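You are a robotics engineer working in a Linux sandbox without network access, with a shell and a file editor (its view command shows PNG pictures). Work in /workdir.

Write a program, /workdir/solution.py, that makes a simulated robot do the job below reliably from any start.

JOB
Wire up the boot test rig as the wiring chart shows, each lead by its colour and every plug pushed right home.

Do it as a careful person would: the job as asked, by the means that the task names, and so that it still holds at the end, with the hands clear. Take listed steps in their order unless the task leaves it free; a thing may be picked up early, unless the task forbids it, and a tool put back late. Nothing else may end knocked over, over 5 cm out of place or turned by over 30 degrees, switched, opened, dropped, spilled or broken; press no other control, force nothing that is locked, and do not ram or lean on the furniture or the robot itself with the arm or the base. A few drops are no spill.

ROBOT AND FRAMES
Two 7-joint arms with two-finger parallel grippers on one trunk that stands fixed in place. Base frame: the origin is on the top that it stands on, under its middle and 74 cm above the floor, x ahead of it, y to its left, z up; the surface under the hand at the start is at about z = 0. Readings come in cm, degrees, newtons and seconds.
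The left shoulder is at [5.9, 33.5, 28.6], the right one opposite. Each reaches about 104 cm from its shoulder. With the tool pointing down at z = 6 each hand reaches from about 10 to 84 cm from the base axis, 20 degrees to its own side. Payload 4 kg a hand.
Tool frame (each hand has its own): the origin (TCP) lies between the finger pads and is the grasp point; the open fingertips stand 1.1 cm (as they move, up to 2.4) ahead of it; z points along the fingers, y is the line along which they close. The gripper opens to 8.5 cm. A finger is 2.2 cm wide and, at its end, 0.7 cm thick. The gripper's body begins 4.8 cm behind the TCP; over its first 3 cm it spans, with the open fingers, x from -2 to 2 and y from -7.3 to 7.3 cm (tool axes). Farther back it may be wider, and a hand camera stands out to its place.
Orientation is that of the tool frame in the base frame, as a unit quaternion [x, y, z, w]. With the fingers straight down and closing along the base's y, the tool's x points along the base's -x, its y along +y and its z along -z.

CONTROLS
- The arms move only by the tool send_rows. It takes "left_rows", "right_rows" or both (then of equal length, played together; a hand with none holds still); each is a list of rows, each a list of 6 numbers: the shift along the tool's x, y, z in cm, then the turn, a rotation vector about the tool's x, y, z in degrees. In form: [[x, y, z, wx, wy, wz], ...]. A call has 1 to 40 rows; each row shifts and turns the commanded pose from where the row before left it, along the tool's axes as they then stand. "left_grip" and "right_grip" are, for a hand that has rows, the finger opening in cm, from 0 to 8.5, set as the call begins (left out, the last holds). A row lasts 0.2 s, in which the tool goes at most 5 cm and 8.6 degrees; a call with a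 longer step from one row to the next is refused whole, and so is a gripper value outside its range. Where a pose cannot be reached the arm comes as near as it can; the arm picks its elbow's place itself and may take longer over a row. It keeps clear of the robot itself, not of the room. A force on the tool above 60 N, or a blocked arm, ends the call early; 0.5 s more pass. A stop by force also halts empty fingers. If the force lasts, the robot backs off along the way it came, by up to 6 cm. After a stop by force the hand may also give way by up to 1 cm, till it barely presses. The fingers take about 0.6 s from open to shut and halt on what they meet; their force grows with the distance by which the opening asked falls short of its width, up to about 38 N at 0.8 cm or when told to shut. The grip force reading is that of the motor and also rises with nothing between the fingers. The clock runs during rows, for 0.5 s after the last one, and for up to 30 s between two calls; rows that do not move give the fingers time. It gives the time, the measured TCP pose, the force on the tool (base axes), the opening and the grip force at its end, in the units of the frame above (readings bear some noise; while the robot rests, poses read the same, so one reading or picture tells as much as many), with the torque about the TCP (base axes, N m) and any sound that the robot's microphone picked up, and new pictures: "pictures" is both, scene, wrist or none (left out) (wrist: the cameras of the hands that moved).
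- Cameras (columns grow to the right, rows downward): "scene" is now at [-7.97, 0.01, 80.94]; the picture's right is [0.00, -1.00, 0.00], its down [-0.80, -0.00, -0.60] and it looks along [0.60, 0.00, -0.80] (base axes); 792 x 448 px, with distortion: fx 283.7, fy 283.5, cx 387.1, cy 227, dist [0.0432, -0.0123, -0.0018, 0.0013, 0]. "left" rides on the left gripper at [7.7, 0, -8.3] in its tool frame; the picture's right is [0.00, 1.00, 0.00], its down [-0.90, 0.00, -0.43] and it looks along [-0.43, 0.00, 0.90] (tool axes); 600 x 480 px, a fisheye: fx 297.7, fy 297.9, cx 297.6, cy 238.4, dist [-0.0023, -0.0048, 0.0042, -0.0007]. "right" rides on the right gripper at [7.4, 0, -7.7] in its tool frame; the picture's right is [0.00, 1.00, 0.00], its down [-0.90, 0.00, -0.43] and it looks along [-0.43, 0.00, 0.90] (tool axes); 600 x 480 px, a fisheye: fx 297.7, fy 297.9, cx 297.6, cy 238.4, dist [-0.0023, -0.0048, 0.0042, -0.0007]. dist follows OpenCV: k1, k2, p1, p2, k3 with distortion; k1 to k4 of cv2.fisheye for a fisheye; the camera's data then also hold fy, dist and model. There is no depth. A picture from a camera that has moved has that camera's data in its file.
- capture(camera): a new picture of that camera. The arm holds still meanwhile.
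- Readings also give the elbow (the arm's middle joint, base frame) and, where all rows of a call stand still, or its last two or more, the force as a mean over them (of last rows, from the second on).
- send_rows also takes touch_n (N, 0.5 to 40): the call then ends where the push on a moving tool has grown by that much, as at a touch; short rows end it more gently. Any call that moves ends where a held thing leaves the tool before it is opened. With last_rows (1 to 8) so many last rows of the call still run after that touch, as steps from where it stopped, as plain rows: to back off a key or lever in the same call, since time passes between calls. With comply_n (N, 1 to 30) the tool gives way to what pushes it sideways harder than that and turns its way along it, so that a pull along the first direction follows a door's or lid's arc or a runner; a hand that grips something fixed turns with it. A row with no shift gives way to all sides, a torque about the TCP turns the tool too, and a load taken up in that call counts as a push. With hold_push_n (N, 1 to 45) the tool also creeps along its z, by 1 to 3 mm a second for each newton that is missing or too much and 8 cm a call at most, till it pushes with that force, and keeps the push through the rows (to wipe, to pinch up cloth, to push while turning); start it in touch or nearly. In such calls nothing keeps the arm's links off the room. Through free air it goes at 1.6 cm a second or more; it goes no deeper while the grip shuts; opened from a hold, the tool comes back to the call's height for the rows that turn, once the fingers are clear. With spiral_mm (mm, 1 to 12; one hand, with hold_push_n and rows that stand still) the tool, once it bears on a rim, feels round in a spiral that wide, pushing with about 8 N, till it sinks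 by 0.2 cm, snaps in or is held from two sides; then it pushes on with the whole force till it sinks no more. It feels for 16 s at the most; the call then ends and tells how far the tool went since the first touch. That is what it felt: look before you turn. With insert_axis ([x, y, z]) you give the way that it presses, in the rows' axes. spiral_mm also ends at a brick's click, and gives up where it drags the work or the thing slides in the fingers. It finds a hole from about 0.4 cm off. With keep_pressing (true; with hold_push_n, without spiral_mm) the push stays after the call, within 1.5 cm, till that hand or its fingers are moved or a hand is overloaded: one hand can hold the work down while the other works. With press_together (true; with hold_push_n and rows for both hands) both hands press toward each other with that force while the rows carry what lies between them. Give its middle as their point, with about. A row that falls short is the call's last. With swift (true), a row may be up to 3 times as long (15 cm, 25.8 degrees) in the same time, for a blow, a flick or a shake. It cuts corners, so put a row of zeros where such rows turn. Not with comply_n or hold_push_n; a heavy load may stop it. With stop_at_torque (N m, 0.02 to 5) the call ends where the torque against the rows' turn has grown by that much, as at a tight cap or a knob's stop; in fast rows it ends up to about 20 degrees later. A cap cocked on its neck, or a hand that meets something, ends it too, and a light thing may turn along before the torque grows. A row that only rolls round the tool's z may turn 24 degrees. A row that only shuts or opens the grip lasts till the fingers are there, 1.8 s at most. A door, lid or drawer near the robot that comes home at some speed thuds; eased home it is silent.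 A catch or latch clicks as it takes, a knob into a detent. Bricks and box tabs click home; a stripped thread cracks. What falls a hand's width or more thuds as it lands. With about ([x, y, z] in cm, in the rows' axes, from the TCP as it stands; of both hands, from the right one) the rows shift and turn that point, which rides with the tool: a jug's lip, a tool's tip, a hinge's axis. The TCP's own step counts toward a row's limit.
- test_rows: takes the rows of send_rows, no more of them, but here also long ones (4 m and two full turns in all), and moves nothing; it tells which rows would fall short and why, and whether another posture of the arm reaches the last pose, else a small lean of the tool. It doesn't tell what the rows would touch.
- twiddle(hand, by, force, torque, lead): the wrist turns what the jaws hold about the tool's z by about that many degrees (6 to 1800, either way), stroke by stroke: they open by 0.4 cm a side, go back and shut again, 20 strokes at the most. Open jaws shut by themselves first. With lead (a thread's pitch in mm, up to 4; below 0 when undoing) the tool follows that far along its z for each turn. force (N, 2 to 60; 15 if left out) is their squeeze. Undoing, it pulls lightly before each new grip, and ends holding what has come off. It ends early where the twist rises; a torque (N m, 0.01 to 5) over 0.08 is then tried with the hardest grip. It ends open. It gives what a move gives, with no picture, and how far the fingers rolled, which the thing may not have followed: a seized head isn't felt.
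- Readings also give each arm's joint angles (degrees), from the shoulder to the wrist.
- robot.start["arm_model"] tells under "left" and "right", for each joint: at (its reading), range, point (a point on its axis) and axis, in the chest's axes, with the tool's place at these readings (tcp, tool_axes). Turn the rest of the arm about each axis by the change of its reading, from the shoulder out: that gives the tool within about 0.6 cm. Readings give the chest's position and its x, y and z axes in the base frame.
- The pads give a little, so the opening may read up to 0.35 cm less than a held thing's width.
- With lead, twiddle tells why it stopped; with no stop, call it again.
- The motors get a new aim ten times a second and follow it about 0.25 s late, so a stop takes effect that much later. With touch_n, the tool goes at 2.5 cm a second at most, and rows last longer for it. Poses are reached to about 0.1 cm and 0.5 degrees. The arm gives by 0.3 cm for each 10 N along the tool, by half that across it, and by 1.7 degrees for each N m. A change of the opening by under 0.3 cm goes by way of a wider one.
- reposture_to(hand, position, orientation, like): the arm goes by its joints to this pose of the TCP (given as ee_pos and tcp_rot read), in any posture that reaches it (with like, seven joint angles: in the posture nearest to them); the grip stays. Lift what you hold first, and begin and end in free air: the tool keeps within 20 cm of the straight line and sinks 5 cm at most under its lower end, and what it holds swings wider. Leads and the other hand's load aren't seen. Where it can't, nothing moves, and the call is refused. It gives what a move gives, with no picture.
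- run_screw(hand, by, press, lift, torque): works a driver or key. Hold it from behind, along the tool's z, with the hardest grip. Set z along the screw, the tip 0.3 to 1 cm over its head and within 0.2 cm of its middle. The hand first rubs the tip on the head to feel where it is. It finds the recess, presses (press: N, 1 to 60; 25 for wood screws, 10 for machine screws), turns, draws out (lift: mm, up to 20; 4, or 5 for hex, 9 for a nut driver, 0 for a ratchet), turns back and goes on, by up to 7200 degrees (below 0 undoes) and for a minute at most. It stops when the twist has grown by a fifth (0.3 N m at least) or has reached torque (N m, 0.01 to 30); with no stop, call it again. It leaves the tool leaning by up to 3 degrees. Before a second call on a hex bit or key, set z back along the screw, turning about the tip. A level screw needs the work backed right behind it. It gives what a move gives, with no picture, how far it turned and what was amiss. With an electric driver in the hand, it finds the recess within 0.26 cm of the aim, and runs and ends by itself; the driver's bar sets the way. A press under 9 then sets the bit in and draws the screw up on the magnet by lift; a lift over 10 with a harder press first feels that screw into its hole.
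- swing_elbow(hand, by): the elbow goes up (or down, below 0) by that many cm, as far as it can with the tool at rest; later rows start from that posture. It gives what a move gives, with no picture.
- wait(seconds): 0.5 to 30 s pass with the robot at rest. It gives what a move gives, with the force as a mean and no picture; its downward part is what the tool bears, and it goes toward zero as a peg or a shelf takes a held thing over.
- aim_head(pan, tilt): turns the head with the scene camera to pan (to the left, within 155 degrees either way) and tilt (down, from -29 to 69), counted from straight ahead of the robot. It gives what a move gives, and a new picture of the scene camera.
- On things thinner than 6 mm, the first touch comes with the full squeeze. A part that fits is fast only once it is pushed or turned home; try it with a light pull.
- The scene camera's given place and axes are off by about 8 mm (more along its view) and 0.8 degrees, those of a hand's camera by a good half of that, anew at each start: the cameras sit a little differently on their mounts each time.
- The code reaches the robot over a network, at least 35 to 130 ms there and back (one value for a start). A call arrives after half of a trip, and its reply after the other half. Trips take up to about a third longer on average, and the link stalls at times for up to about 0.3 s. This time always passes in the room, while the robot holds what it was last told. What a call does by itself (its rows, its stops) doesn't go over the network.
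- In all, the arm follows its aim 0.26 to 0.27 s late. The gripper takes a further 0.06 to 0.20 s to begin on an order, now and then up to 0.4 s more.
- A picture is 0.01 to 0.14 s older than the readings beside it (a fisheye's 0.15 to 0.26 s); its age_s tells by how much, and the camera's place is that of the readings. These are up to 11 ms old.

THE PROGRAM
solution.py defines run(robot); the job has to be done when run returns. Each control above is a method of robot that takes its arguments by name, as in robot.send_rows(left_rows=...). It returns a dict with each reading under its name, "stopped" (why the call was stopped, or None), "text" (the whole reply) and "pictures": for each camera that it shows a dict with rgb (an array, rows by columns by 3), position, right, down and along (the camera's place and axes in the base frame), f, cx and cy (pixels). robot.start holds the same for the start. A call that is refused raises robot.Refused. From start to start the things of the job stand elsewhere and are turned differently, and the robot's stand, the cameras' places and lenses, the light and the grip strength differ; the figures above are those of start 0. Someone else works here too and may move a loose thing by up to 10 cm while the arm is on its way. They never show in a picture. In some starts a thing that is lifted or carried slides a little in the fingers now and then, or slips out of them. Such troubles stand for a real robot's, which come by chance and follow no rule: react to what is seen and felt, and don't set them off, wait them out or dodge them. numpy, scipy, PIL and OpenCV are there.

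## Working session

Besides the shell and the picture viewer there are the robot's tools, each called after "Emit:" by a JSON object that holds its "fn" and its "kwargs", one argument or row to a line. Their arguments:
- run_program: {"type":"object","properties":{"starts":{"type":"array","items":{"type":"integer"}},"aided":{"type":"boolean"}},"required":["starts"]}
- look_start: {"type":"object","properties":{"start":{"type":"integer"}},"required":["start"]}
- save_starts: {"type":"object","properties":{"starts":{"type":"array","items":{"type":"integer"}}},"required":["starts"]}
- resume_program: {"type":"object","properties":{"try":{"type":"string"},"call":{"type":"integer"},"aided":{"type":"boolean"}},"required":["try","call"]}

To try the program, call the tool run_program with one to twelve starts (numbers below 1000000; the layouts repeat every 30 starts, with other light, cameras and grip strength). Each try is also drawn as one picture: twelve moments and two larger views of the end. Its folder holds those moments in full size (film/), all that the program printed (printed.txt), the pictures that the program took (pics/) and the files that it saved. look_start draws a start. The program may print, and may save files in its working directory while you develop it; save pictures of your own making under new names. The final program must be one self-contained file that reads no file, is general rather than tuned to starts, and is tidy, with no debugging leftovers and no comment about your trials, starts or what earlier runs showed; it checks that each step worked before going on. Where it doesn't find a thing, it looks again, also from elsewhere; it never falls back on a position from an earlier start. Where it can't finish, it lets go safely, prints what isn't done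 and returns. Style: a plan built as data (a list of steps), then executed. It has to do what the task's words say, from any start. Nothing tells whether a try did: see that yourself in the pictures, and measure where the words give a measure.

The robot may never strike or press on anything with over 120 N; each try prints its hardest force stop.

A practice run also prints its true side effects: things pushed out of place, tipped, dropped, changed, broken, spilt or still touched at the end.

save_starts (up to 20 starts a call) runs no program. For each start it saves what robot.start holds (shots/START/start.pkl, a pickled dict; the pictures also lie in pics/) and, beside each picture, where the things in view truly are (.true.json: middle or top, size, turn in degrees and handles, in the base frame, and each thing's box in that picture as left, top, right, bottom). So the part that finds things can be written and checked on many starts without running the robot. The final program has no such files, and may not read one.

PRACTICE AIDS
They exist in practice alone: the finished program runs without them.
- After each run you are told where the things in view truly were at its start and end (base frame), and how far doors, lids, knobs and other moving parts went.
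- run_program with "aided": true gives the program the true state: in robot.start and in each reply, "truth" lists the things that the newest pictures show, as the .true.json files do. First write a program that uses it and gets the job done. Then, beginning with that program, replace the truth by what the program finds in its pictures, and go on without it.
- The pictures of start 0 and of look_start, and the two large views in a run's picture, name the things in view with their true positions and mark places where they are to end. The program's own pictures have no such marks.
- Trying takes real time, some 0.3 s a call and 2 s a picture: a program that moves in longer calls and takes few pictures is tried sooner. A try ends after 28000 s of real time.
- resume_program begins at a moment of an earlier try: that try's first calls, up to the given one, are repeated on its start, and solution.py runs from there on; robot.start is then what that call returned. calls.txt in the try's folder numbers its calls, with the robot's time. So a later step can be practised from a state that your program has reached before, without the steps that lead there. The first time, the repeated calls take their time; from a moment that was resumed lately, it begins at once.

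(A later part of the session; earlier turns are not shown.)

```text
     in socket blue (np.float32(0.97), 0.0, 'true wide err [ 0.03 -0.01  0.  ] -0.1 tilt 89')
   > overview -28.407385843719997 
   > park left
      .  369.2 l n7 [41.8   0.02 40.04] yaw 0 w 3.0 F [ 0.6 -0.5 -0.2] q [ 28  30 -27  52  10 104 130]
      .  374.1 r n9 [ 47.85 -28.54  16.95] yaw -8 w 2.59 F [ 0.4  0.3 -0.5] q [ -8  29 -20  98   9  60 157]
      .  374.8 r n1 [ 47.88 -28.56  16.98] yaw -8 w 2.59 F [-0.1  0.8  0.1] q [ -8  29 -20  98   9  60 157] SNAP 32
   > plug_in white slim 
     in socket white (np.float32(0.92), 0.1, 'true slim err [ 0.12 -0.01  0.  ] -0.1 tilt 89')
   > plug_in white wide 
     in socket white (np.float32(0.95), 0.1, 'true wide err [ 0.09 -0.01  0.  ] -0.1 tilt 89')
   > socket_order 
     order []
   > socket_order 
     order []
   > park right
      .  377.0 r n6 [ 42.17 -28.45  40.08] yaw -8 w 2.99 F [ 0.5 -0.4 -0.9] q [-12  12 -23  77   3  96 161]
All eight plugs are home.

start 56: the program ran to its end; ended at 525 s after 295 calls; force stops 0; side effects: none; picture: runs/016_start56/film.png
truly, at the start (base frame, cm): black lead middle [16.5, 24.1, 0.2]; black banana plug middle [27.6, 23.2, 0.6], turned -118.0 degrees; black banana plug middle [23.3, 15.3, 0.6], turned -118.0 degrees; red lead middle [17.3, 4.8, 0.2]; red banana plug middle [28.0, 7.8, 0.6], turned -98.0 degrees; red banana plug middle [26.7, -1.1, 0.6], turned -98.0 degrees; blue lead middle [19.2, -12.2, 0.2]; blue slim usb plug middle [29.9, -13.1, 0.4], turned -120.0 degrees; blue wide usb plug middle [25.5, -21.0, 0.5], turned -120.0 degrees; white lead middle [18.9, -34.7, 0.2]; white slim usb plug middle [25.7, -26.5, 0.4], turned -65.0 degrees; white wide usb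 plug middle [29.7, -34.6, 0.5], turned -65.0 degrees
truly, at the end (base frame, cm): black lead middle [24.7, 8.4, 2.8]; black banana plug middle [34.0, 16.9, 5.0], turned -90.0 degrees; black banana plug middle [34.0, 0.0, 5.0], turned -90.0 degrees; red lead middle [24.7, 3.9, 2.6]; red banana plug middle [34.0, 12.1, 5.0], turned -90.0 degrees; red banana plug middle [34.0, -4.5, 5.0], turned -90.0 degrees; blue lead middle [24.4, -15.6, 2.5]; blue slim usb plug middle [33.5, -10.5, 5.0], turned -90.0 degrees; blue wide usb plug middle [33.6, -21.7, 5.0], turned -87.0 degrees; white lead middle [24.3, -32.4, 2.8]; white slim usb plug middle [33.5, -26.4, 5.1], turned -89.0 degrees; white wide usb plug middle [33.6, -38.5, 5.1], turned -91.0 degrees
7.3 | left_joint angles: [57.4
      .  502.7 l n12 [ 33.07 -26.52   7.41] yaw -1 w 1.28 F [0.  1.2 0.7] q [ 57  63 -32  52  36  74  96] STOP stopped in row 7 (left hand): the force on the tool changed by as much
      .  503.7 l n1 [ 33.07 -26.53   7.41] yaw -1 w 2.31 F [ 0.2  0.3 -0.7] q [ 57  63 -32  52  36  74  96]
      .  505.2 l n5 [ 32.42 -26.71  15.37] yaw -1 w 2.31 F [-0.5 -0.2 -0.3] q [ 59  59 -32  46  34  83  98]
   > inspect 
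   > overview 9.898424715398185 
      .  507.7 l n9 [38.09  9.93 16.97] yaw 0 w 2.6 F [-0.2 -0.4  1.2] q [  2  31 -46 103  22  59 124]
      .  508.4 l n1 [38.11  9.88 16.93] yaw 0 w 2.6 F [-0.3 -0.1 -0.8] q [  3  31 -45 103  22  60 124] SNAP 38
   > plug_in black banana 
     in socket black (np.float32(0.93), 0.1, 'true banana err [ 0.14 -0.    0.03] -0.0 tilt 89')
   > plug_in black banana 
     in socket black (np.float32(0.9), 0.2, 'true banana err [ 0.22 -0.    0.03] -0.0 tilt 90')
   > plug_in red banana 
     in socket red (np.float32(0.96), 0.1, 'true banana err [ 0.13 -0.    0.03] -0.0 tilt 90')
   > overview -11.50157002706462 
      .  511.3 l n6 [ 38.05 -11.15  17.39] yaw -0 w 2.6 F [ 0.2 -0.2 -0.2] q [ 32  47 -41  72  25  73 109]
      .  512.8 l n1 [ 38.05 -11.15  17.38] yaw -0 w 2.6 F [0.  0.3 0.1] q [ 32  47 -41  72  25  73 109] SNAP 39
   > plug_in red banana 
     in socket red (np.float32(0.96), 0.1, 'true banana err [ 0.12 -0.    0.03] -0.0 tilt 90')
   > plug_in blue wide 
     in socket blue (np.float32(0.98), 0.0, 'true wide err [0.08 0.02 0.03] -3.0 tilt 91')
   > plug_in blue slim 
     in socket blue (np.float32(0.95), 0.0, 'true slim err [ 0.09 -0.    0.03] -0.0 tilt 91')
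   > overview -33.401564646687774 
   > park left
      .  515.4 l n7 [41.77  0.24 39.97] yaw -0 w 3.02 F [-0.3  0.2  0.1] q [ 20  33 -45  52  19 104 124]
      .  520.2 r n9 [ 38.13 -33.55  16.88] yaw -13 w 2.56 F [ 0.2  0.5 -0.5] q [-16  17 -17 116   5  53 162]
      .  521.0 r n1 [ 38.17 -33.57  16.92] yaw -13 w 2.56 F [-0.2  0.1  0.1] q [-16  17 -17 116   5  53 162] SNAP 40
   > plug_in white wide 
     in socket white (np.float32(0.96), 0.0, 'true wide err [ 0.07  0.02 -0.07] 1.0 tilt 87')
   > plug_in white slim 
     in socket white (np.float32(0.95), 0.0, 'true slim err [ 0.08 -0.03 -0.07] -1.0 tilt 88')
   > socket_order 
     order []
   > socket_order 
     order []
   > park right
      .  523.0 r n6 [ 42.19 -33.41  40.23] yaw -13 w 2.97 F [ 0.8  0.  -0.2] q [-16  11 -18  78   2  97 164]
All eight plugs are home.

start 58: the program ran to its end; ended at 424 s after 234 calls; force stops 0; side effects: none; picture: runs/016_start58/film.png
truly, at the start (base frame, cm): black lead middle [23.9, 14.8, 0.2]; black banana plug middle [32.4, 22.0, 0.6], turned -73.0 degrees; black banana plug middle [35.0, 13.4, 0.6], turned -73.0 degrees; red lead middle [23.7, 2.9, 0.2]; red banana plug middle [34.4, 6.1, 0.6], turned -97.0 degrees; red banana plug middle [33.3, -2.8, 0.6], turned -97.0 degrees; blue lead middle [20.5, -20.4, 0.3]; blue slim usb plug middle [31.0, -17.2, 0.4], turned -97.0 degrees; blue wide usb plug middle [29.4, -25.8, 0.5], turned -96.0 degrees; white lead middle [18.0, -29.8, 0.4]; white slim usb plug middle [28.6, -31.3, 0.4], turned -122.0 degrees; white wide usb plug middle [23.9, -38.9, 0.5], turned -123.0 degrees
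truly, at the end (base frame, cm): black lead middle [29.7, 8.4, 2.8]; black banana plug middle [39.0, 16.9, 5.0], turned -90.0 degrees; black banana plug middle [39.0, 0.0, 5.0], turned -90.0 degrees; red lead middle [29.8, 3.9, 2.6]; red banana plug middle [39.0, 12.1, 5.0], turned -90.0 degrees; red banana plug middle [39.0, -4.5, 5.0], turned -90.0 degrees; blue lead middle [29.6, -18.0, 2.9]; blue slim usb plug middle [38.5, -10.6, 5.0], turned -88.0 degrees; blue wide usb plug middle [38.6, -21.6, 5.1], turned -89.0 degrees; white lead middle [29.7, -30.0, 3.4]; white slim usb plug middle [38.5, -26.4, 5.0], turned -92.0 degrees; white wide usb plug middle [38.6, -38.5, 5.1], turned -91.0 degrees
 [-1.2, -0.6, -0.2] | left_mean force: [-0.09, -0.09, 0.16] | left_torque: [0.01, 0.0, 0.02] | left_grip_width: 3.02 | left_grasp_force: 0.0 | left_joint angles: [-7.2,
      .  404.9 r n13 [ 38.35 -38.48   7.13] yaw 0 w 1.61 F [-0.5  0.4 -0.3] q [-38  39 -43 118  36  47 152] STOP stopped in row 5 (right hand): the force on the tool changed by as muc
      .  405.9 r n1 [ 38.38 -38.51   7.23] yaw 0 w 2.6 F [ 0.8  0.1 -0.6] q [-38  39 -43 118  36  48 152]
      .  407.6 r n5 [ 37.86 -38.47  15.  ] yaw 0 w 2.6 F [-0.2 -0.2  0.3] q [-45  30 -51 114  27  59 160]
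   > inspect 
   > overview 9.917424025396858 
      .  410.8 r n12 [42.69  9.91 17.12] yaw -0 w 2.6 F [-0.2  0.1  0.3] q [ 28  51 -44  66  28  78 113]
      .  411.6 r n1 [42.65  9.91 17.19] yaw -0 w 2.6 F [-0.3 -0.9  0.1] q [ 28  50 -44  66  28  77 112] SNAP 31
   > plug_in black banana 
     in socket black (np.float32(0.89), 0.2, 'true banana err [0.22 0.02 0.04] -0.0 tilt 90')
   > plug_in black banana 
     in socket black (np.float32(0.94), 0.2, 'true banana err [0.22 0.02 0.04] -0.0 tilt 90')
   > plug_in red banana 
     in socket red (np.float32(0.94), 0.1, 'true banana err [0.12 0.02 0.04] -0.0 tilt 90')
   > overview -11.482575219101506 
      .  414.7 r n6 [ 43.21 -11.38  16.84] yaw 0 w 2.6 F [-0.3 -0.4 -0.4] q [ -2  37 -49  96  26  64 126]
      .  416.3 r n1 [ 43.22 -11.36  16.97] yaw 0 w 2.6 F [-0.6  0.4 -0.6] q [ -2  37 -49  96  26  64 126] SNAP 32
   > plug_in red banana 
     in socket red (np.float32(0.85), 0.1, 'true banana err [0.12 0.02 0.04] -0.0 tilt 89')
   > plug_in blue wide 
     in socket blue (np.float32(0.98), 0.0, 'true wide err [ 0.08 -0.01 -0.06] -1.0 tilt 87')
   > plug_in blue slim 
     in socket blue (np.float32(0.93), 0.0, 'true slim err [0.09 0.06 0.04] -2.0 tilt 90')
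   > overview -33.38257444594796 
      .  418.5 r n6 [ 43.04 -33.74  17.21] yaw -13 w 2.6 F [-0.2  0.5  0. ] q [-36  29 -49 107  23  60 144]
      .  419.4 r n1 [ 43.06 -33.71  17.16] yaw -13 w 2.6 F [-0.3  0.5  0.5] q [-36  30 -49 107  24  60 144] SNAP 33
   > plug_in white slim 
     in socket white (np.float32(0.95), 0.0, 'true slim err [0.08 0.07 0.04] 2.0 tilt 90')
   > plug_in white wide 
     in socket white (np.float32(0.92), 0.1, 'true wide err [-0.02  0.04 -0.06] 1.0 tilt 87')
   > socket_order 
     order []
   > socket_order 
     order []
   > park right
      .  421.6 r n6 [ 41.93 -32.54  40.03] yaw -14 w 3.01 F [0.3 0.3 0.5] q [-40  16 -56  78  11  97 153]
All eight plugs are home.

start 59: the program ran to its end; ended at 373 s after 204 calls; force stops 0; side effects: none; picture: runs/016_start59/film.png
truly, at the start (base frame, cm): black lead middle [21.5, 31.9, 0.2]; black banana plug middle [32.6, 32.2, 0.6], turned -113.0 degrees; black banana plug middle [29.2, 23.9, 0.6], turned -113.0 degrees; red lead middle [28.4, 18.1, 0.2]; red banana plug middle [39.5, 19.0, 0.6], turned -109.0 degrees; red banana plug middle [36.5, 10.5, 0.6], turned -109.0 degrees; blue lead middle [26.9, -7.0, 0.2]; blue slim usb plug middle [36.8, -2.9, 0.4], turned -92.0 degrees; blue wide usb plug middle [36.5, -11.9, 0.5], turned -92.0 degrees; white lead middle [24.3, -22.0, 0.2]; white slim usb plug middle [35.0, -22.2, 0.4], turned -116.0 degrees; white wide usb plug middle [31.2, -30.3, 0.5], turned -116.0 degrees
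truly, at the end (base frame, cm): black lead middle [34.7, 18.3, 2.7]; black banana plug middle [44.0, 26.9, 5.0], turned -90.0 degrees; black banana plug middle [44.0, 10.0, 5.0], turned -90.0 degrees; red lead middle [34.7, 13.8, 2.6]; red banana plug middle [44.0, 22.1, 5.0], turned -90.0 degrees; red banana plug middle [44.0, 5.5, 5.0], turned -90.0 degrees; blue lead middle [34.3, -6.1, 2.9]; blue slim usb plug middle [43.5, -0.5, 5.0], turned -90.0 degrees; blue wide usb plug middle [43.6, -11.6, 5.1], turned -90.0 degrees; white lead middle [34.3, -22.5, 3.0]; white slim usb plug middle [43.5, -16.4, 5.0], turned -90.0 degrees; white wide usb plug middle [43.6, -28.5, 5.1], turned -90.0 degrees
  79 -27   9  29  94 118] STOP stopped in row 5 (left hand): the force on the tool changed by as much
      .  344.9 l n1 [ 43.35 -28.62   7.36] yaw -0 w 2.58 F [-0.8 -0.4  0. ] q [ 58  79 -27   9  29  94 118]
      .  346.6 l n5 [ 42.76 -28.39  12.91] yaw -0 w 2.58 F [ 0.3  0.  -0.8] q [ 60  78 -24   2  26 101 120]
   > inspect 
   > overview 19.838624671346203 
   > park left
      .  347.9 l n9 [ 42.68 -28.16  14.94] yaw -0 w 2.99 F [-0.4  0.   1.5] q [ 60  76 -24   2  26 102 120]
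      .  355.0 l n10 [47.92 19.93 17.09] yaw 0 w 2.61 F [-0.5  0.3  0. ] q [  1  31 -23  94  11  62 152]
      .  356.6 l n1 [47.92 19.83 16.98] yaw 0 w 2.61 F [-0.2  0.4 -0.9] q [  1  31 -23  94  11  62 152] SNAP 30
   > plug_in black banana 
     in socket black (np.float32(0.9), 0.2, 'true banana err [ 0.13 -0.06  0.03] 0.1 tilt 90')
   > plug_in red banana 
     in socket red (np.float32(0.94), 0.2, 'true banana err [ 0.13 -0.06  0.03] 0.1 tilt 90')
   > plug_in black banana 
     in socket black (np.float32(0.93), 0.2, 'true banana err [ 0.14 -0.06  0.03] 0.1 tilt 90')
   > overview -1.5613660856845657 
      .  359.4 l n6 [48.02 -1.5  16.91] yaw 0 w 2.61 F [-0.9 -0.5 -0.3] q [ 26  43 -22  72  12  71 132]
      .  360.9 l n1 [48.01 -1.51 16.89] yaw 0 w 2.61 F [-0.5  0.6  0.4] q [ 26  43 -22  72  12  71 132] SNAP 31
   > plug_in blue wide 
     in socket blue (np.float32(0.95), 0.1, 'true wide err [ 0.13 -0.06 -0.07] 0.1 tilt 88')
   > plug_in blue slim 
     in socket blue (np.float32(0.96), 0.0, 'true slim err [ 0.02 -0.06  0.03] 0.1 tilt 90')
   > plug_in red banana 
     in socket red (np.float32(0.96), 0.1, 'true banana err [ 0.05 -0.06  0.03] 0.1 tilt 90')
   > overview -23.461356626758107 
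   > park left
      .  363.6 l n6 [41.93 -0.09 40.08] yaw 0 w 2.99 F [0.1 0.3 0.9] q [ 29  30 -26  52   9 104 130]
      .  368.3 r n9 [ 47.93 -23.44  16.93] yaw -4 w 2.58 F [-0.7  0.8  0.2] q [ -2  30 -21  96  10  61 154]
      .  369.1 r n1 [ 47.93 -23.51  16.95] yaw -4 w 2.58 F [ 0.7  0.2 -0.1] q [ -3  30 -21  96  10  61 154] SNAP 32
   > plug_in white slim 
     in socket white (np.float32(0.93), 0.0, 'true slim err [ 0.04 -0.06  0.03] 0.1 tilt 89')
   > plug_in white wide 
     in socket white (np.float32(0.94), 0.0, 'true wide err [ 0.05 -0.06 -0.07] 0.1 tilt 87')
   > socket_order 
     order []
   > socket_order 
     order []
   > park right
      .  371.4 r n6 [ 41.92 -23.51  40.12] yaw -4 w 3.01 F [0.4 0.6 0. ] q [ -6  13 -26  76   4  97 157]
All eight plugs are home.
```

```bash
cd /workdir; for d in runs/016*; do echo "=== $d"; grep -n -E '^[A-Z][a-z]+ .*:|> (give_back|push_again)|ELBOW|cpu|took False|left the tool|HEARD [^s]' $d/printed.txt | cut -c1-150; done
```

```text
=== runs/016_start33
231:Plug white into meter IN: its plug lay out of reach
287:Plug white into charger 5V: its plug lay out of reach
=== runs/016_start36
239:Plug white into meter IN: its plug lay out of reach
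294:Plug white into charger 5V: its plug lay out of reach
=== runs/016_start40
93:Plug red into supply +: its plug lay out of reach
173:Plug black into tester -: its plug lay out of reach
216:Plug black into supply -: its plug can't be got at
229:Plug black into supply -: its plug can't be got at
242:Plug black into supply -: its plug can't be got at
255:Plug black into supply -: its plug can't be got at
268:Plug black into supply -: its plug can't be got at
314:     took False aim [20.34  9.95  2.36]
315:Plug blue into tester USB: its plug lay out of reach
341:Plug blue into tester USB: its plug lay out of reach
369:Plug blue into tester USB: something lay in the fingers' way
453:Plug white into charger 5V: its plug lay out of reach
526:Plug black into supply -: its plug can't be got at
539:Plug black into supply -: its plug can't be got at
552:Plug black into supply -: its plug can't be got at
581:Plug black into supply -: its plug lay out of reach
=== runs/016_start44
211:Plug blue into tester USB: something lay in the fingers' way
264:Plug red into supply +: something lay in the fingers' way
=== runs/016_start46
121:Plug blue into tester USB: something lay in the fingers' way
=== runs/016_start47
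=== runs/016_start51
231:Plug white into charger 5V: its plug lay out of reach
=== runs/016_start53
=== runs/016_start54
=== runs/016_start56
242:Plug white into charger 5V: its plug lay out of reach
272:Plug white into charger 5V: its plug lay out of reach
314:Plug white into meter IN: its plug can't be got at
333:Plug white into meter IN: its plug can't be got at
352:Plug white into meter IN: its plug can't be got at
=== runs/016_start58
268:Plug white into charger 5V: its plug lay out of reach
=== runs/016_start59
```

```bash
cd /workdir; cat build.sh; wc -l src/*.py; cat src/dev_log.py
```

```text
#!/bin/bash
cd /workdir
cat src/a_model.py src/b_rig.py src/c_plugs.py src/d_hand.py src/e_job.py > solution.py
if [ "$1" = dev ]; then cat src/dev_log.py >> solution.py; fi
if [ -n "$2" ]; then cat $2 >> solution.py; fi
python -c "import ast;ast.parse(open('solution.py').read())" && wc -l solution.py
  169 src/a_model.py
  137 src/b_rig.py
  219 src/c_plugs.py
  132 src/d_hand.py
   69 src/dev_log.py
   61 src/dev_truth.py
  440 src/e_job.py
 1227 total


# ---- development logging (not part of the final program)
import pickle, time as _time, traceback
np.set_printoptions(suppress=True, precision=2, linewidth=200)
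FRONT = {'banana': 1.0, 'wide': 1.33, 'slim': 1.43}
COUNT = [0, 0]
LAST = {}
_send = Hand.send
def _true(truth, colour=None):
    out = []
    for t in truth or []:
        w = t['name'].split()
        if w[-1] == 'plug' and colour in (None, w[0]):
            turn = turned(t['yaw'] + 90)
            out.append((w[0], w[1], Pose(np.array(t['centre']) + turn[:, 0] * FRONT[w[1]], turn), t))
    return out
def send(self, rows, grip=None, **options):
    reply = _send(self, rows, grip, **options)
    COUNT[1] += 1
    if options.get('pictures'):
        COUNT[0] += 1
        p = reply['pictures'][self.side]
        p['truth'] = LAST['truth'] = reply.get('truth'); p['n'] = COUNT[0]
        pickle.dump(dict(pic=p, side=self.side, tool=(self.pose.place, self.pose.turn), width=self.read('grip_width'), time=reply['time'],
                         mount=self.mount and (self.mount.place, self.mount.turn), rig=JOB.rig and (JOB.rig.place, JOB.rig.turn), seated=set(JOB.seated)), open(f'snap_{COUNT[0]:03d}.pkl', 'wb'))
    P = self.pose
    note = ''
    if JOB.rig and self.side == 'right' and self.read('elbow')[1] < JOB.rig.place[1] + BENCH_RIGHT + 9: note += f' ELBOW {self.read("elbow")}'
    if reply['stopped']: note += ' STOP ' + reply['stopped'][:70]
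    if reply.get('heard'): note += f' HEARD {reply["heard"]}'
    if 'hold_push_n' in options: note += ' TEXT ' + reply['text'][:260].replace('\n', ' | ')
    if options.get('pictures'): note += f' SNAP {COUNT[0]}'
    print(f'      . {reply["time"]:6.1f} {self.side[0]} n{len(rows)} {P.place} yaw {(P.yaw % 360) - 180:.0f} w {self.read("grip_width")} F {np.array(self.read("force"))} q {np.round(self.read("joint angles")).astype(int)}{note}')
    return reply
Hand.send = send
def _wrap(cls, name, show=None):
    inner = getattr(cls, name)
    def outer(self, *args, **kw):
        print(f'   > {name}', *[a for a in args if isinstance(a, (str, float, bool))], *[f'{k}={v}' for k, v in kw.items() if isinstance(v, (str, float, bool))], getattr(self, 'side', ''))
        t0 = _time.process_time()
        out = inner(self, *args, **kw)
        if show: show(self, args, out)
        if _time.process_time() - t0 > 5: print(f'   < {name} cpu {_time.process_time() - t0:.1f}')
        return out
    setattr(cls, name, outer)
def _err(colour, plug):
    T = sorted(_true(LAST.get('truth'), colour), key=lambda t: t[2].distance(plug.pose))
    if not T: return ''
    e = T[0][2].inverse() @ plug.pose
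    return f'true {T[0][1]} err {e.place} {e.yaw:.1f} tilt {T[0][3].get("tilt")}'
def _plugs(self, args, out):
    for name, plug in out.items():
        print(f'     plug {name} {plug.kind} {plug.pose.place} {plug.pose.yaw:.0f} score {plug.score:.2f}', _err(LEAD_OF[name], plug))
def _in(self, args, out):
    print('     in socket', args[0], out and (round(out.score, 2), round(out.pose.distance(args[2]), 2), _err(args[0], out)))
_wrap(Job, 'loose_plugs', _plugs)
_wrap(TopView, 'plug_in', _in)
_wrap(Job, 'survey', lambda self, args, out: print('     rig', self.rig.place, self.rig.yaw))
_wrap(Job, 'socket_order', lambda self, args, out: print('     order', out))
_wrap(Job, 'take', lambda self, args, out: print('     took', out, 'aim', args[1].place))
for _name in ('connect', 'push_home', 'give_back', 'push_again', 'shift', 'inspect', 'steady', 'overview', 'scan'): _wrap(Job, _name)
_wrap(Hand, 'park')
_init = Job.__init__
def init(self, robot):
    global JOB
    JOB = self
    _init(self, robot)
Job.__init__ = init
```

```bash
cd /workdir; cat src/a_model.py src/b_rig.py
```

```text
"""Wires the boot test rig as its chart shows.

The head camera finds the rig roughly. Each hand camera then pictures the sockets from several
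sides, which gives the rig's exact place and the camera's true seat on its mount. Each plug is
found on the bench by its colour and shape, gripped from above, pushed into its socket until it
snaps, tugged lightly and let go. Last, all plugs are looked over and any that isn't home is redone.

Lengths are in cm, angles in degrees, forces in newtons. A pose is a place and a rotation matrix in
the base frame. A plug's own frame lies in the middle of its body's front face, x along the pin.
"""
from collections import Counter, namedtuple
from itertools import combinations, islice, permutations

import cv2
import numpy as np
from scipy.ndimage import map_coordinates
from scipy.optimize import least_squares
from scipy.spatial.transform import Rotation

# ------------------------------------------------------------------------------------------------
# The equipment. The rig's frame lies on the bench under the tester's + socket, x into the boxes.

Shape = namedtuple('Shape', 'length width height corner pin')
SHAPES = {
    'banana': Shape(length=2.8, width=1.2, height=1.2, corner=0.6, pin=1.6),
    'wide': Shape(length=2.68, width=1.6, height=0.9, corner=0.2, pin=0.9),
    'slim': Shape(length=2.65, width=1.3, height=0.8, corner=0.2, pin=0.7),
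}
SLEEVE_LENGTH, SLEEVE_WIDTH, CABLE_WIDTH = 0.85, 0.6, 0.4

Box = namedtuple('Box', 'right left height depth paint')
BOXES = {
    'supply': Box(12.6, 25.2, 10.9, 10.0, (200, 195, 175)),
    'tester': Box(-9.3, 7.3, 8.0, 10.0, (75, 80, 90)),
    'meter': Box(-24.3, -14.6, 9.2, 7.0, (160, 130, 30)),
    'charger': Box(-37.8, -30.0, 8.0, 8.8, (150, 152, 145)),
}
Socket = namedtuple('Socket', 'box y kind ring')
RED_RING, BLACK_RING = (170, 45, 40), (41, 41, 44)
SOCKETS = {
    'supply -': Socket('supply', 21.4, 'banana', BLACK_RING),
    'supply +': Socket('supply', 16.6, 'banana', RED_RING),
    'tester -': Socket('tester', 4.5, 'banana', BLACK_RING),
    'tester +': Socket('tester', 0.0, 'banana', RED_RING),
    'tester USB': Socket('tester', -6.0, 'slim', None),
    'meter OUT': Socket('meter', -17.1, 'wide', None),
    'meter IN': Socket('meter', -21.9, 'slim', None),
    'charger 5V': Socket('charger', -34.0, 'wide', None),
}
SOCKET_HEIGHT = 5.0
BENCH_LEFT, BENCH_RIGHT = 55.0, -65.0  # a wall rises from the right edge

# The wiring chart: each lead's colour and the sockets that it joins, the left one first.
CHART = {
    'black': ('supply -', 'tester -'),
    'red': ('supply +', 'tester +'),
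    'blue': ('tester USB', 'meter OUT'),
    'white': ('meter IN', 'charger 5V'),
}
LEAD_OF = {name: colour for colour, names in CHART.items() for name in names}

AHEAD, LEFT, UP = np.eye(3)


class Setback(Exception):
    """A step didn't work out."""


# ------------------------------------------------------------------------------------------------
# Poses and cameras

class Pose:
    def __init__(self, place=(0, 0, 0), turn=None):
        self.place = np.array(place, float)
        self.turn = np.eye(3) if turn is None else np.array(turn, float)

    def __matmul__(self, other):
        return Pose(self.apply(other.place), self.turn @ other.turn)

    def apply(self, points):
        return np.asarray(points, float) @ self.turn.T + self.place

    def inverse(self):
        return Pose(-self.turn.T @ self.place, self.turn.T)

    def shifted(self, by):
        return Pose(self.place + by, self.turn)

    def toward(self, other, part):
        swing = Rotation.from_matrix(self.turn.T @ other.turn).as_rotvec()
        return Pose(self.place + part * (other.place - self.place),
                    self.turn @ Rotation.from_rotvec(part * swing).as_matrix())

    def distance(self, other):
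        return float(np.linalg.norm(self.place - other.place))

    def angle(self, other):
        return float(np.degrees(Rotation.from_matrix(self.turn.T @ other.turn).magnitude()))

    @property
    def yaw(self):
        return float(np.degrees(np.arctan2(self.turn[1, 0], self.turn[0, 0])))


def turned(yaw=0.0, rise=0.0, roll=0.0):
    """The rotation that turns x to the left by yaw, lifts it by rise and rolls about it."""
    return Rotation.from_euler('ZYX', [yaw, -rise, roll], degrees=True).as_matrix()


def fingers_down(yaw=0.0, lean=0.0, roll=0.0):
    """A tool orientation: fingers down, their tips ahead of the wrist by the angle lean."""
    return turned(yaw, lean, roll) @ np.diag([-1.0, 1.0, -1.0])


def nudge(values):
    """The pose for three shifts and a rotation vector."""
    return Pose(values[:3], Rotation.from_rotvec(values[3:], degrees=True).as_matrix())


class View:
    """A picture with its camera; mount is the camera's true pose relative to the stated one."""

    def __init__(self, picture, mount=None):
        self.picture = picture
        self.rgb = picture['rgb']
        axes = np.array([picture['right'], picture['down'], picture['along']], float).T
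        self.stated = Pose(picture['position'], Rotation.from_matrix(axes).as_matrix())
        self.camera = self.stated @ (mount or Pose())
        self.focal = np.array([picture['f'], picture.get('fy', picture['f'])], float)
        self.middle = np.array([picture['cx'], picture['cy']], float)
        self.dist = np.array(picture['dist'], float)
        self.fisheye = picture['model'] == 'fisheye'

    def project(self, points, camera=None):
        x, y, z = np.moveaxis((camera or self.camera).inverse().apply(points), -1, 0)
        k = self.dist
        if self.fisheye:
            radius = np.hypot(x, y) + 1e-9
            t = np.minimum(np.arctan2(radius, z), 1.5)
            t2 = t * t
            gain = t * (1 + t2 * (k[0] + t2 * (k[1] + t2 * (k[2] + t2 * k[3])))) / radius
            flat = x * gain, y * gain
        else:
            x, y = x / np.maximum(z, 1e-3), y / np.maximum(z, 1e-3)
            r2 = np.minimum(x * x + y * y, 3.0)
            gain = 1 + r2 * (k[0] + r2 * (k[1] + r2 * k[4]))
            flat = (x * gain + 2 * k[2] * x * y + k[3] * (r2 + 2 * x * x),
                    y * gain + 2 * k[3] * x * y + k[2] * (r2 + 2 * y * y))
        return np.stack(flat, -1) * self.focal + self.middle

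    def shows(self, pixels, margin=0):
        """Which pixels lie in the picture, and for a fisheye within its lit circle."""
        rows, columns = self.rgb.shape[:2]
        inside = np.all((pixels >= margin) & (pixels <= [columns - 1 - margin, rows - 1 - margin]), -1)
        if self.fisheye:
            inside &= np.linalg.norm(pixels - self.middle, axis=-1) < 1.06 * self.focal[0] - margin
        return inside

    def sample(self, pixels, image=None):
        pixels = pixels.astype(np.float32)
        image = self.rgb if image is None else image
        return cv2.remap(image, pixels[..., 0], pixels[..., 1], cv2.INTER_LINEAR).astype(np.float32)


def grid(corner, across, down, columns, rows):
    return (np.asarray(corner, float) + np.arange(columns)[None, :, None] * across
            + np.arange(rows)[:, None, None] * down)


# ------------------------------------------------------------------------------------------------
# Finding the rig

def rough_rig(view):
    """The rig's pose to a cm or two, by the tester's green board and the meter's yellow top."""
    step, far, left = 0.25, 75.0, 40.0
    marks = [  # height, colour test, extent in x and in y
        (8.3, lambda r, g, b: g - np.maximum(r, b) > 0.18 * g + 3, (2.6, 7.7), (-5.8, 3.7)),
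        (9.1, lambda r, g, b: np.minimum(r, g) - b > 0.35 * g + 3, (0.0, 7.0), (-24.3, -14.6)),
    ]
    spots = grid((11, 7, 0), -LEFT * step, -AHEAD * step, 140, 52)
    scores = []
    for height, test, xs, ys in marks:
        pixels = view.project(grid((far, left, height), -LEFT * step, -AHEAD * step, 400, 240))
        found = test(*np.moveaxis(view.sample(pixels), -1, 0)).astype(np.float32)
        outside = np.maximum.reduce([xs[0] - spots[..., 0], spots[..., 0] - xs[1],
                                     ys[0] - spots[..., 1], spots[..., 1] - ys[1]])
        rim = (outside > 0) & (outside < 2) & (spots[..., 0] > xs[0])
        kernel = (outside <= 0) / np.sum(outside <= 0) - 0.5 * rim / rim.sum()
        scores.append(cv2.matchTemplate(found, kernel.astype(np.float32), cv2.TM_CCORR))
    row, column = np.unravel_index(np.argmax(sum(scores)), scores[0].shape)
    if min(score[row, column] for score in scores) < 0.3:
        return None
    return Pose((far - 11 - row * step, left - 7 - column * step, 0))


def socket_spot(name):
    return np.array([0, SOCKETS[name].y, SOCKET_HEIGHT])


def socket_template(name, step):
    """A socket as seen square on: a dark hole in a metal rim, on a ring or the box's paint."""
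    socket = SOCKETS[name]
    half = np.round(np.array([1.2, 1.2] if socket.ring else [0.64, 1.0]) / step).astype(int)
    z, y = np.mgrid[-half[0]:half[0] + 1, -half[1]:half[1] + 1] * step
    if socket.ring:
        outside = np.hypot(y, z) - 0.24
        layers = [(0.76, socket.ring)]
    else:
        width, height = (0.63, 0.26) if socket.kind == 'wide' else (0.46, 0.16)
        outside = np.maximum(abs(y) - width, abs(z) - height)
        layers = []
    image = np.zeros(y.shape + (3,)) + BOXES[socket.box].paint
    for reach, paint in layers + [(0.08, (120, 120, 120)), (0.0, (30, 30, 35))]:
        cover = np.clip(0.5 - (outside - reach) / step, 0, 1)[..., None]
        image += cover * (paint - image)
    return cv2.GaussianBlur(image.astype(np.float32), (0, 0), 0.05 / step)


def socket_scores(view, rig, name, step, reach):
    """How well a socket matches at each shift across the rig's face, up to reach either way."""
    template = socket_template(name, step)
    rows, columns = np.array(template.shape[:2]) + 2 * round(reach / step)
    corner = socket_spot(name) + step * (LEFT * (columns - 1) + UP * (rows - 1)) / 2
    patch = view.sample(view.project(rig.apply(grid(corner, -LEFT * step, -UP * step, columns, rows))))
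    return cv2.matchTemplate(patch, template, cv2.TM_CCOEFF_NORMED)


def peak(scores, step):
    """The best score and its shift across the face, finer than a step; no score at the map's edge."""
    row, column = np.unravel_index(np.argmax(scores), scores.shape)
    middle = len(scores) // 2
    if max(abs(row - middle), abs(column - middle)) >= middle:
        return 0.0, np.zeros(3)
    shift = np.zeros(3)
    for axis, index, (a, b, c) in ((UP, row, scores[row - 1:row + 2, column]),
                                   (LEFT, column, scores[row, column - 1:column + 2])):
        shift -= axis * step * (index - middle + 0.5 * (a - c) / min(a - 2 * b + c, -1e-6))
    return float(scores[row, column]), shift


def sockets_in(view, rig):
    spots = {name: rig.apply(socket_spot(name)) for name in SOCKETS}
    sight = {name: spot - view.camera.place for name, spot in spots.items()}
    return [name for name in SOCKETS if view.shows(view.project(spots[name]), 12)
            and sight[name] @ rig.turn[:, 0] > 0.45 * np.linalg.norm(sight[name])]


def line_up(view, rig):
    """The rig, shifted to where its row of sockets best fits this one picture."""
    names = sockets_in(view, rig)
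    best, pose = 0.0, rig
    for depth in np.arange(-3.6, 3.7, 0.6) if names else ():
        trial = rig @ Pose(depth * AHEAD)
        maps = [socket_scores(view, trial, name, 0.1, 4.0) for name in names]
        score, shift = peak(sum(cv2.GaussianBlur(np.maximum(m, 0) ** 3, (0, 0), 1.5) for m in maps), 0.1)
        if score > best:
            best, pose = score, trial @ Pose(shift)
    return pose


def sight_sockets(view, rig, reach):
    """The pixels of the sockets that show clearly near where they are expected."""
    found = {}
    for name in sockets_in(view, rig):
        score, shift = peak(socket_scores(view, rig, name, 0.04, reach), 0.04)
        if score > 0.8:
            found[name] = view.project(rig.apply(socket_spot(name) + shift))
    return found


def adjust(sightings, rough):
    """Fits the rig's pose and the hand cameras' mounts to sightings (side, view, {socket: pixel}).

    Returns them with the number of sightings that agree, per side.
    """
    spread = np.array([3, 3, 0.1, 0.01, 0.01, 2] + [1, 1, 1, 0.7, 0.7, 0.7] * 2)

    def unpack(values):
        return rough @ nudge(values[:6]), {'left': nudge(values[6:12]), 'right': nudge(values[12:])}

    def misses(values):
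        rig, mounts = unpack(values)
        return [(side, view.project(rig.apply([socket_spot(name) for name in found]), view.stated @ mounts[side])
                 - list(found.values())) for side, view, found in sightings if found]

    def residuals(values):
        return np.concatenate([miss.ravel() / 0.3 for _, miss in misses(values)] + [values / spread])

    values = np.zeros(18)
    for loss, scale in (('soft_l1', 3.0), ('cauchy', 2.0)):
        values = least_squares(residuals, values, loss=loss, f_scale=scale).x
    agreeing = {'left': 0, 'right': 0}
    for side, miss in misses(values):
        agreeing[side] += int(np.sum(np.linalg.norm(miss, axis=1) < 1.0))
    return *unpack(values), agreeing


def calibrate(pictures, rough):
    """The rig's pose and the cameras' mounts from pictures (side, picture) of the sockets."""
    views = [(side, View(picture)) for side, picture in pictures]
    rig, mounts, _ = adjust([(side, view, sight_sockets(view, line_up(view, rough), 0.6))
                             for side, view in views], rough)
    views = [(side, View(picture, mounts[side])) for side, picture in pictures]
    return adjust([(side, view, sight_sockets(view, rig, 0.4)) for side, view in views], rough)
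```

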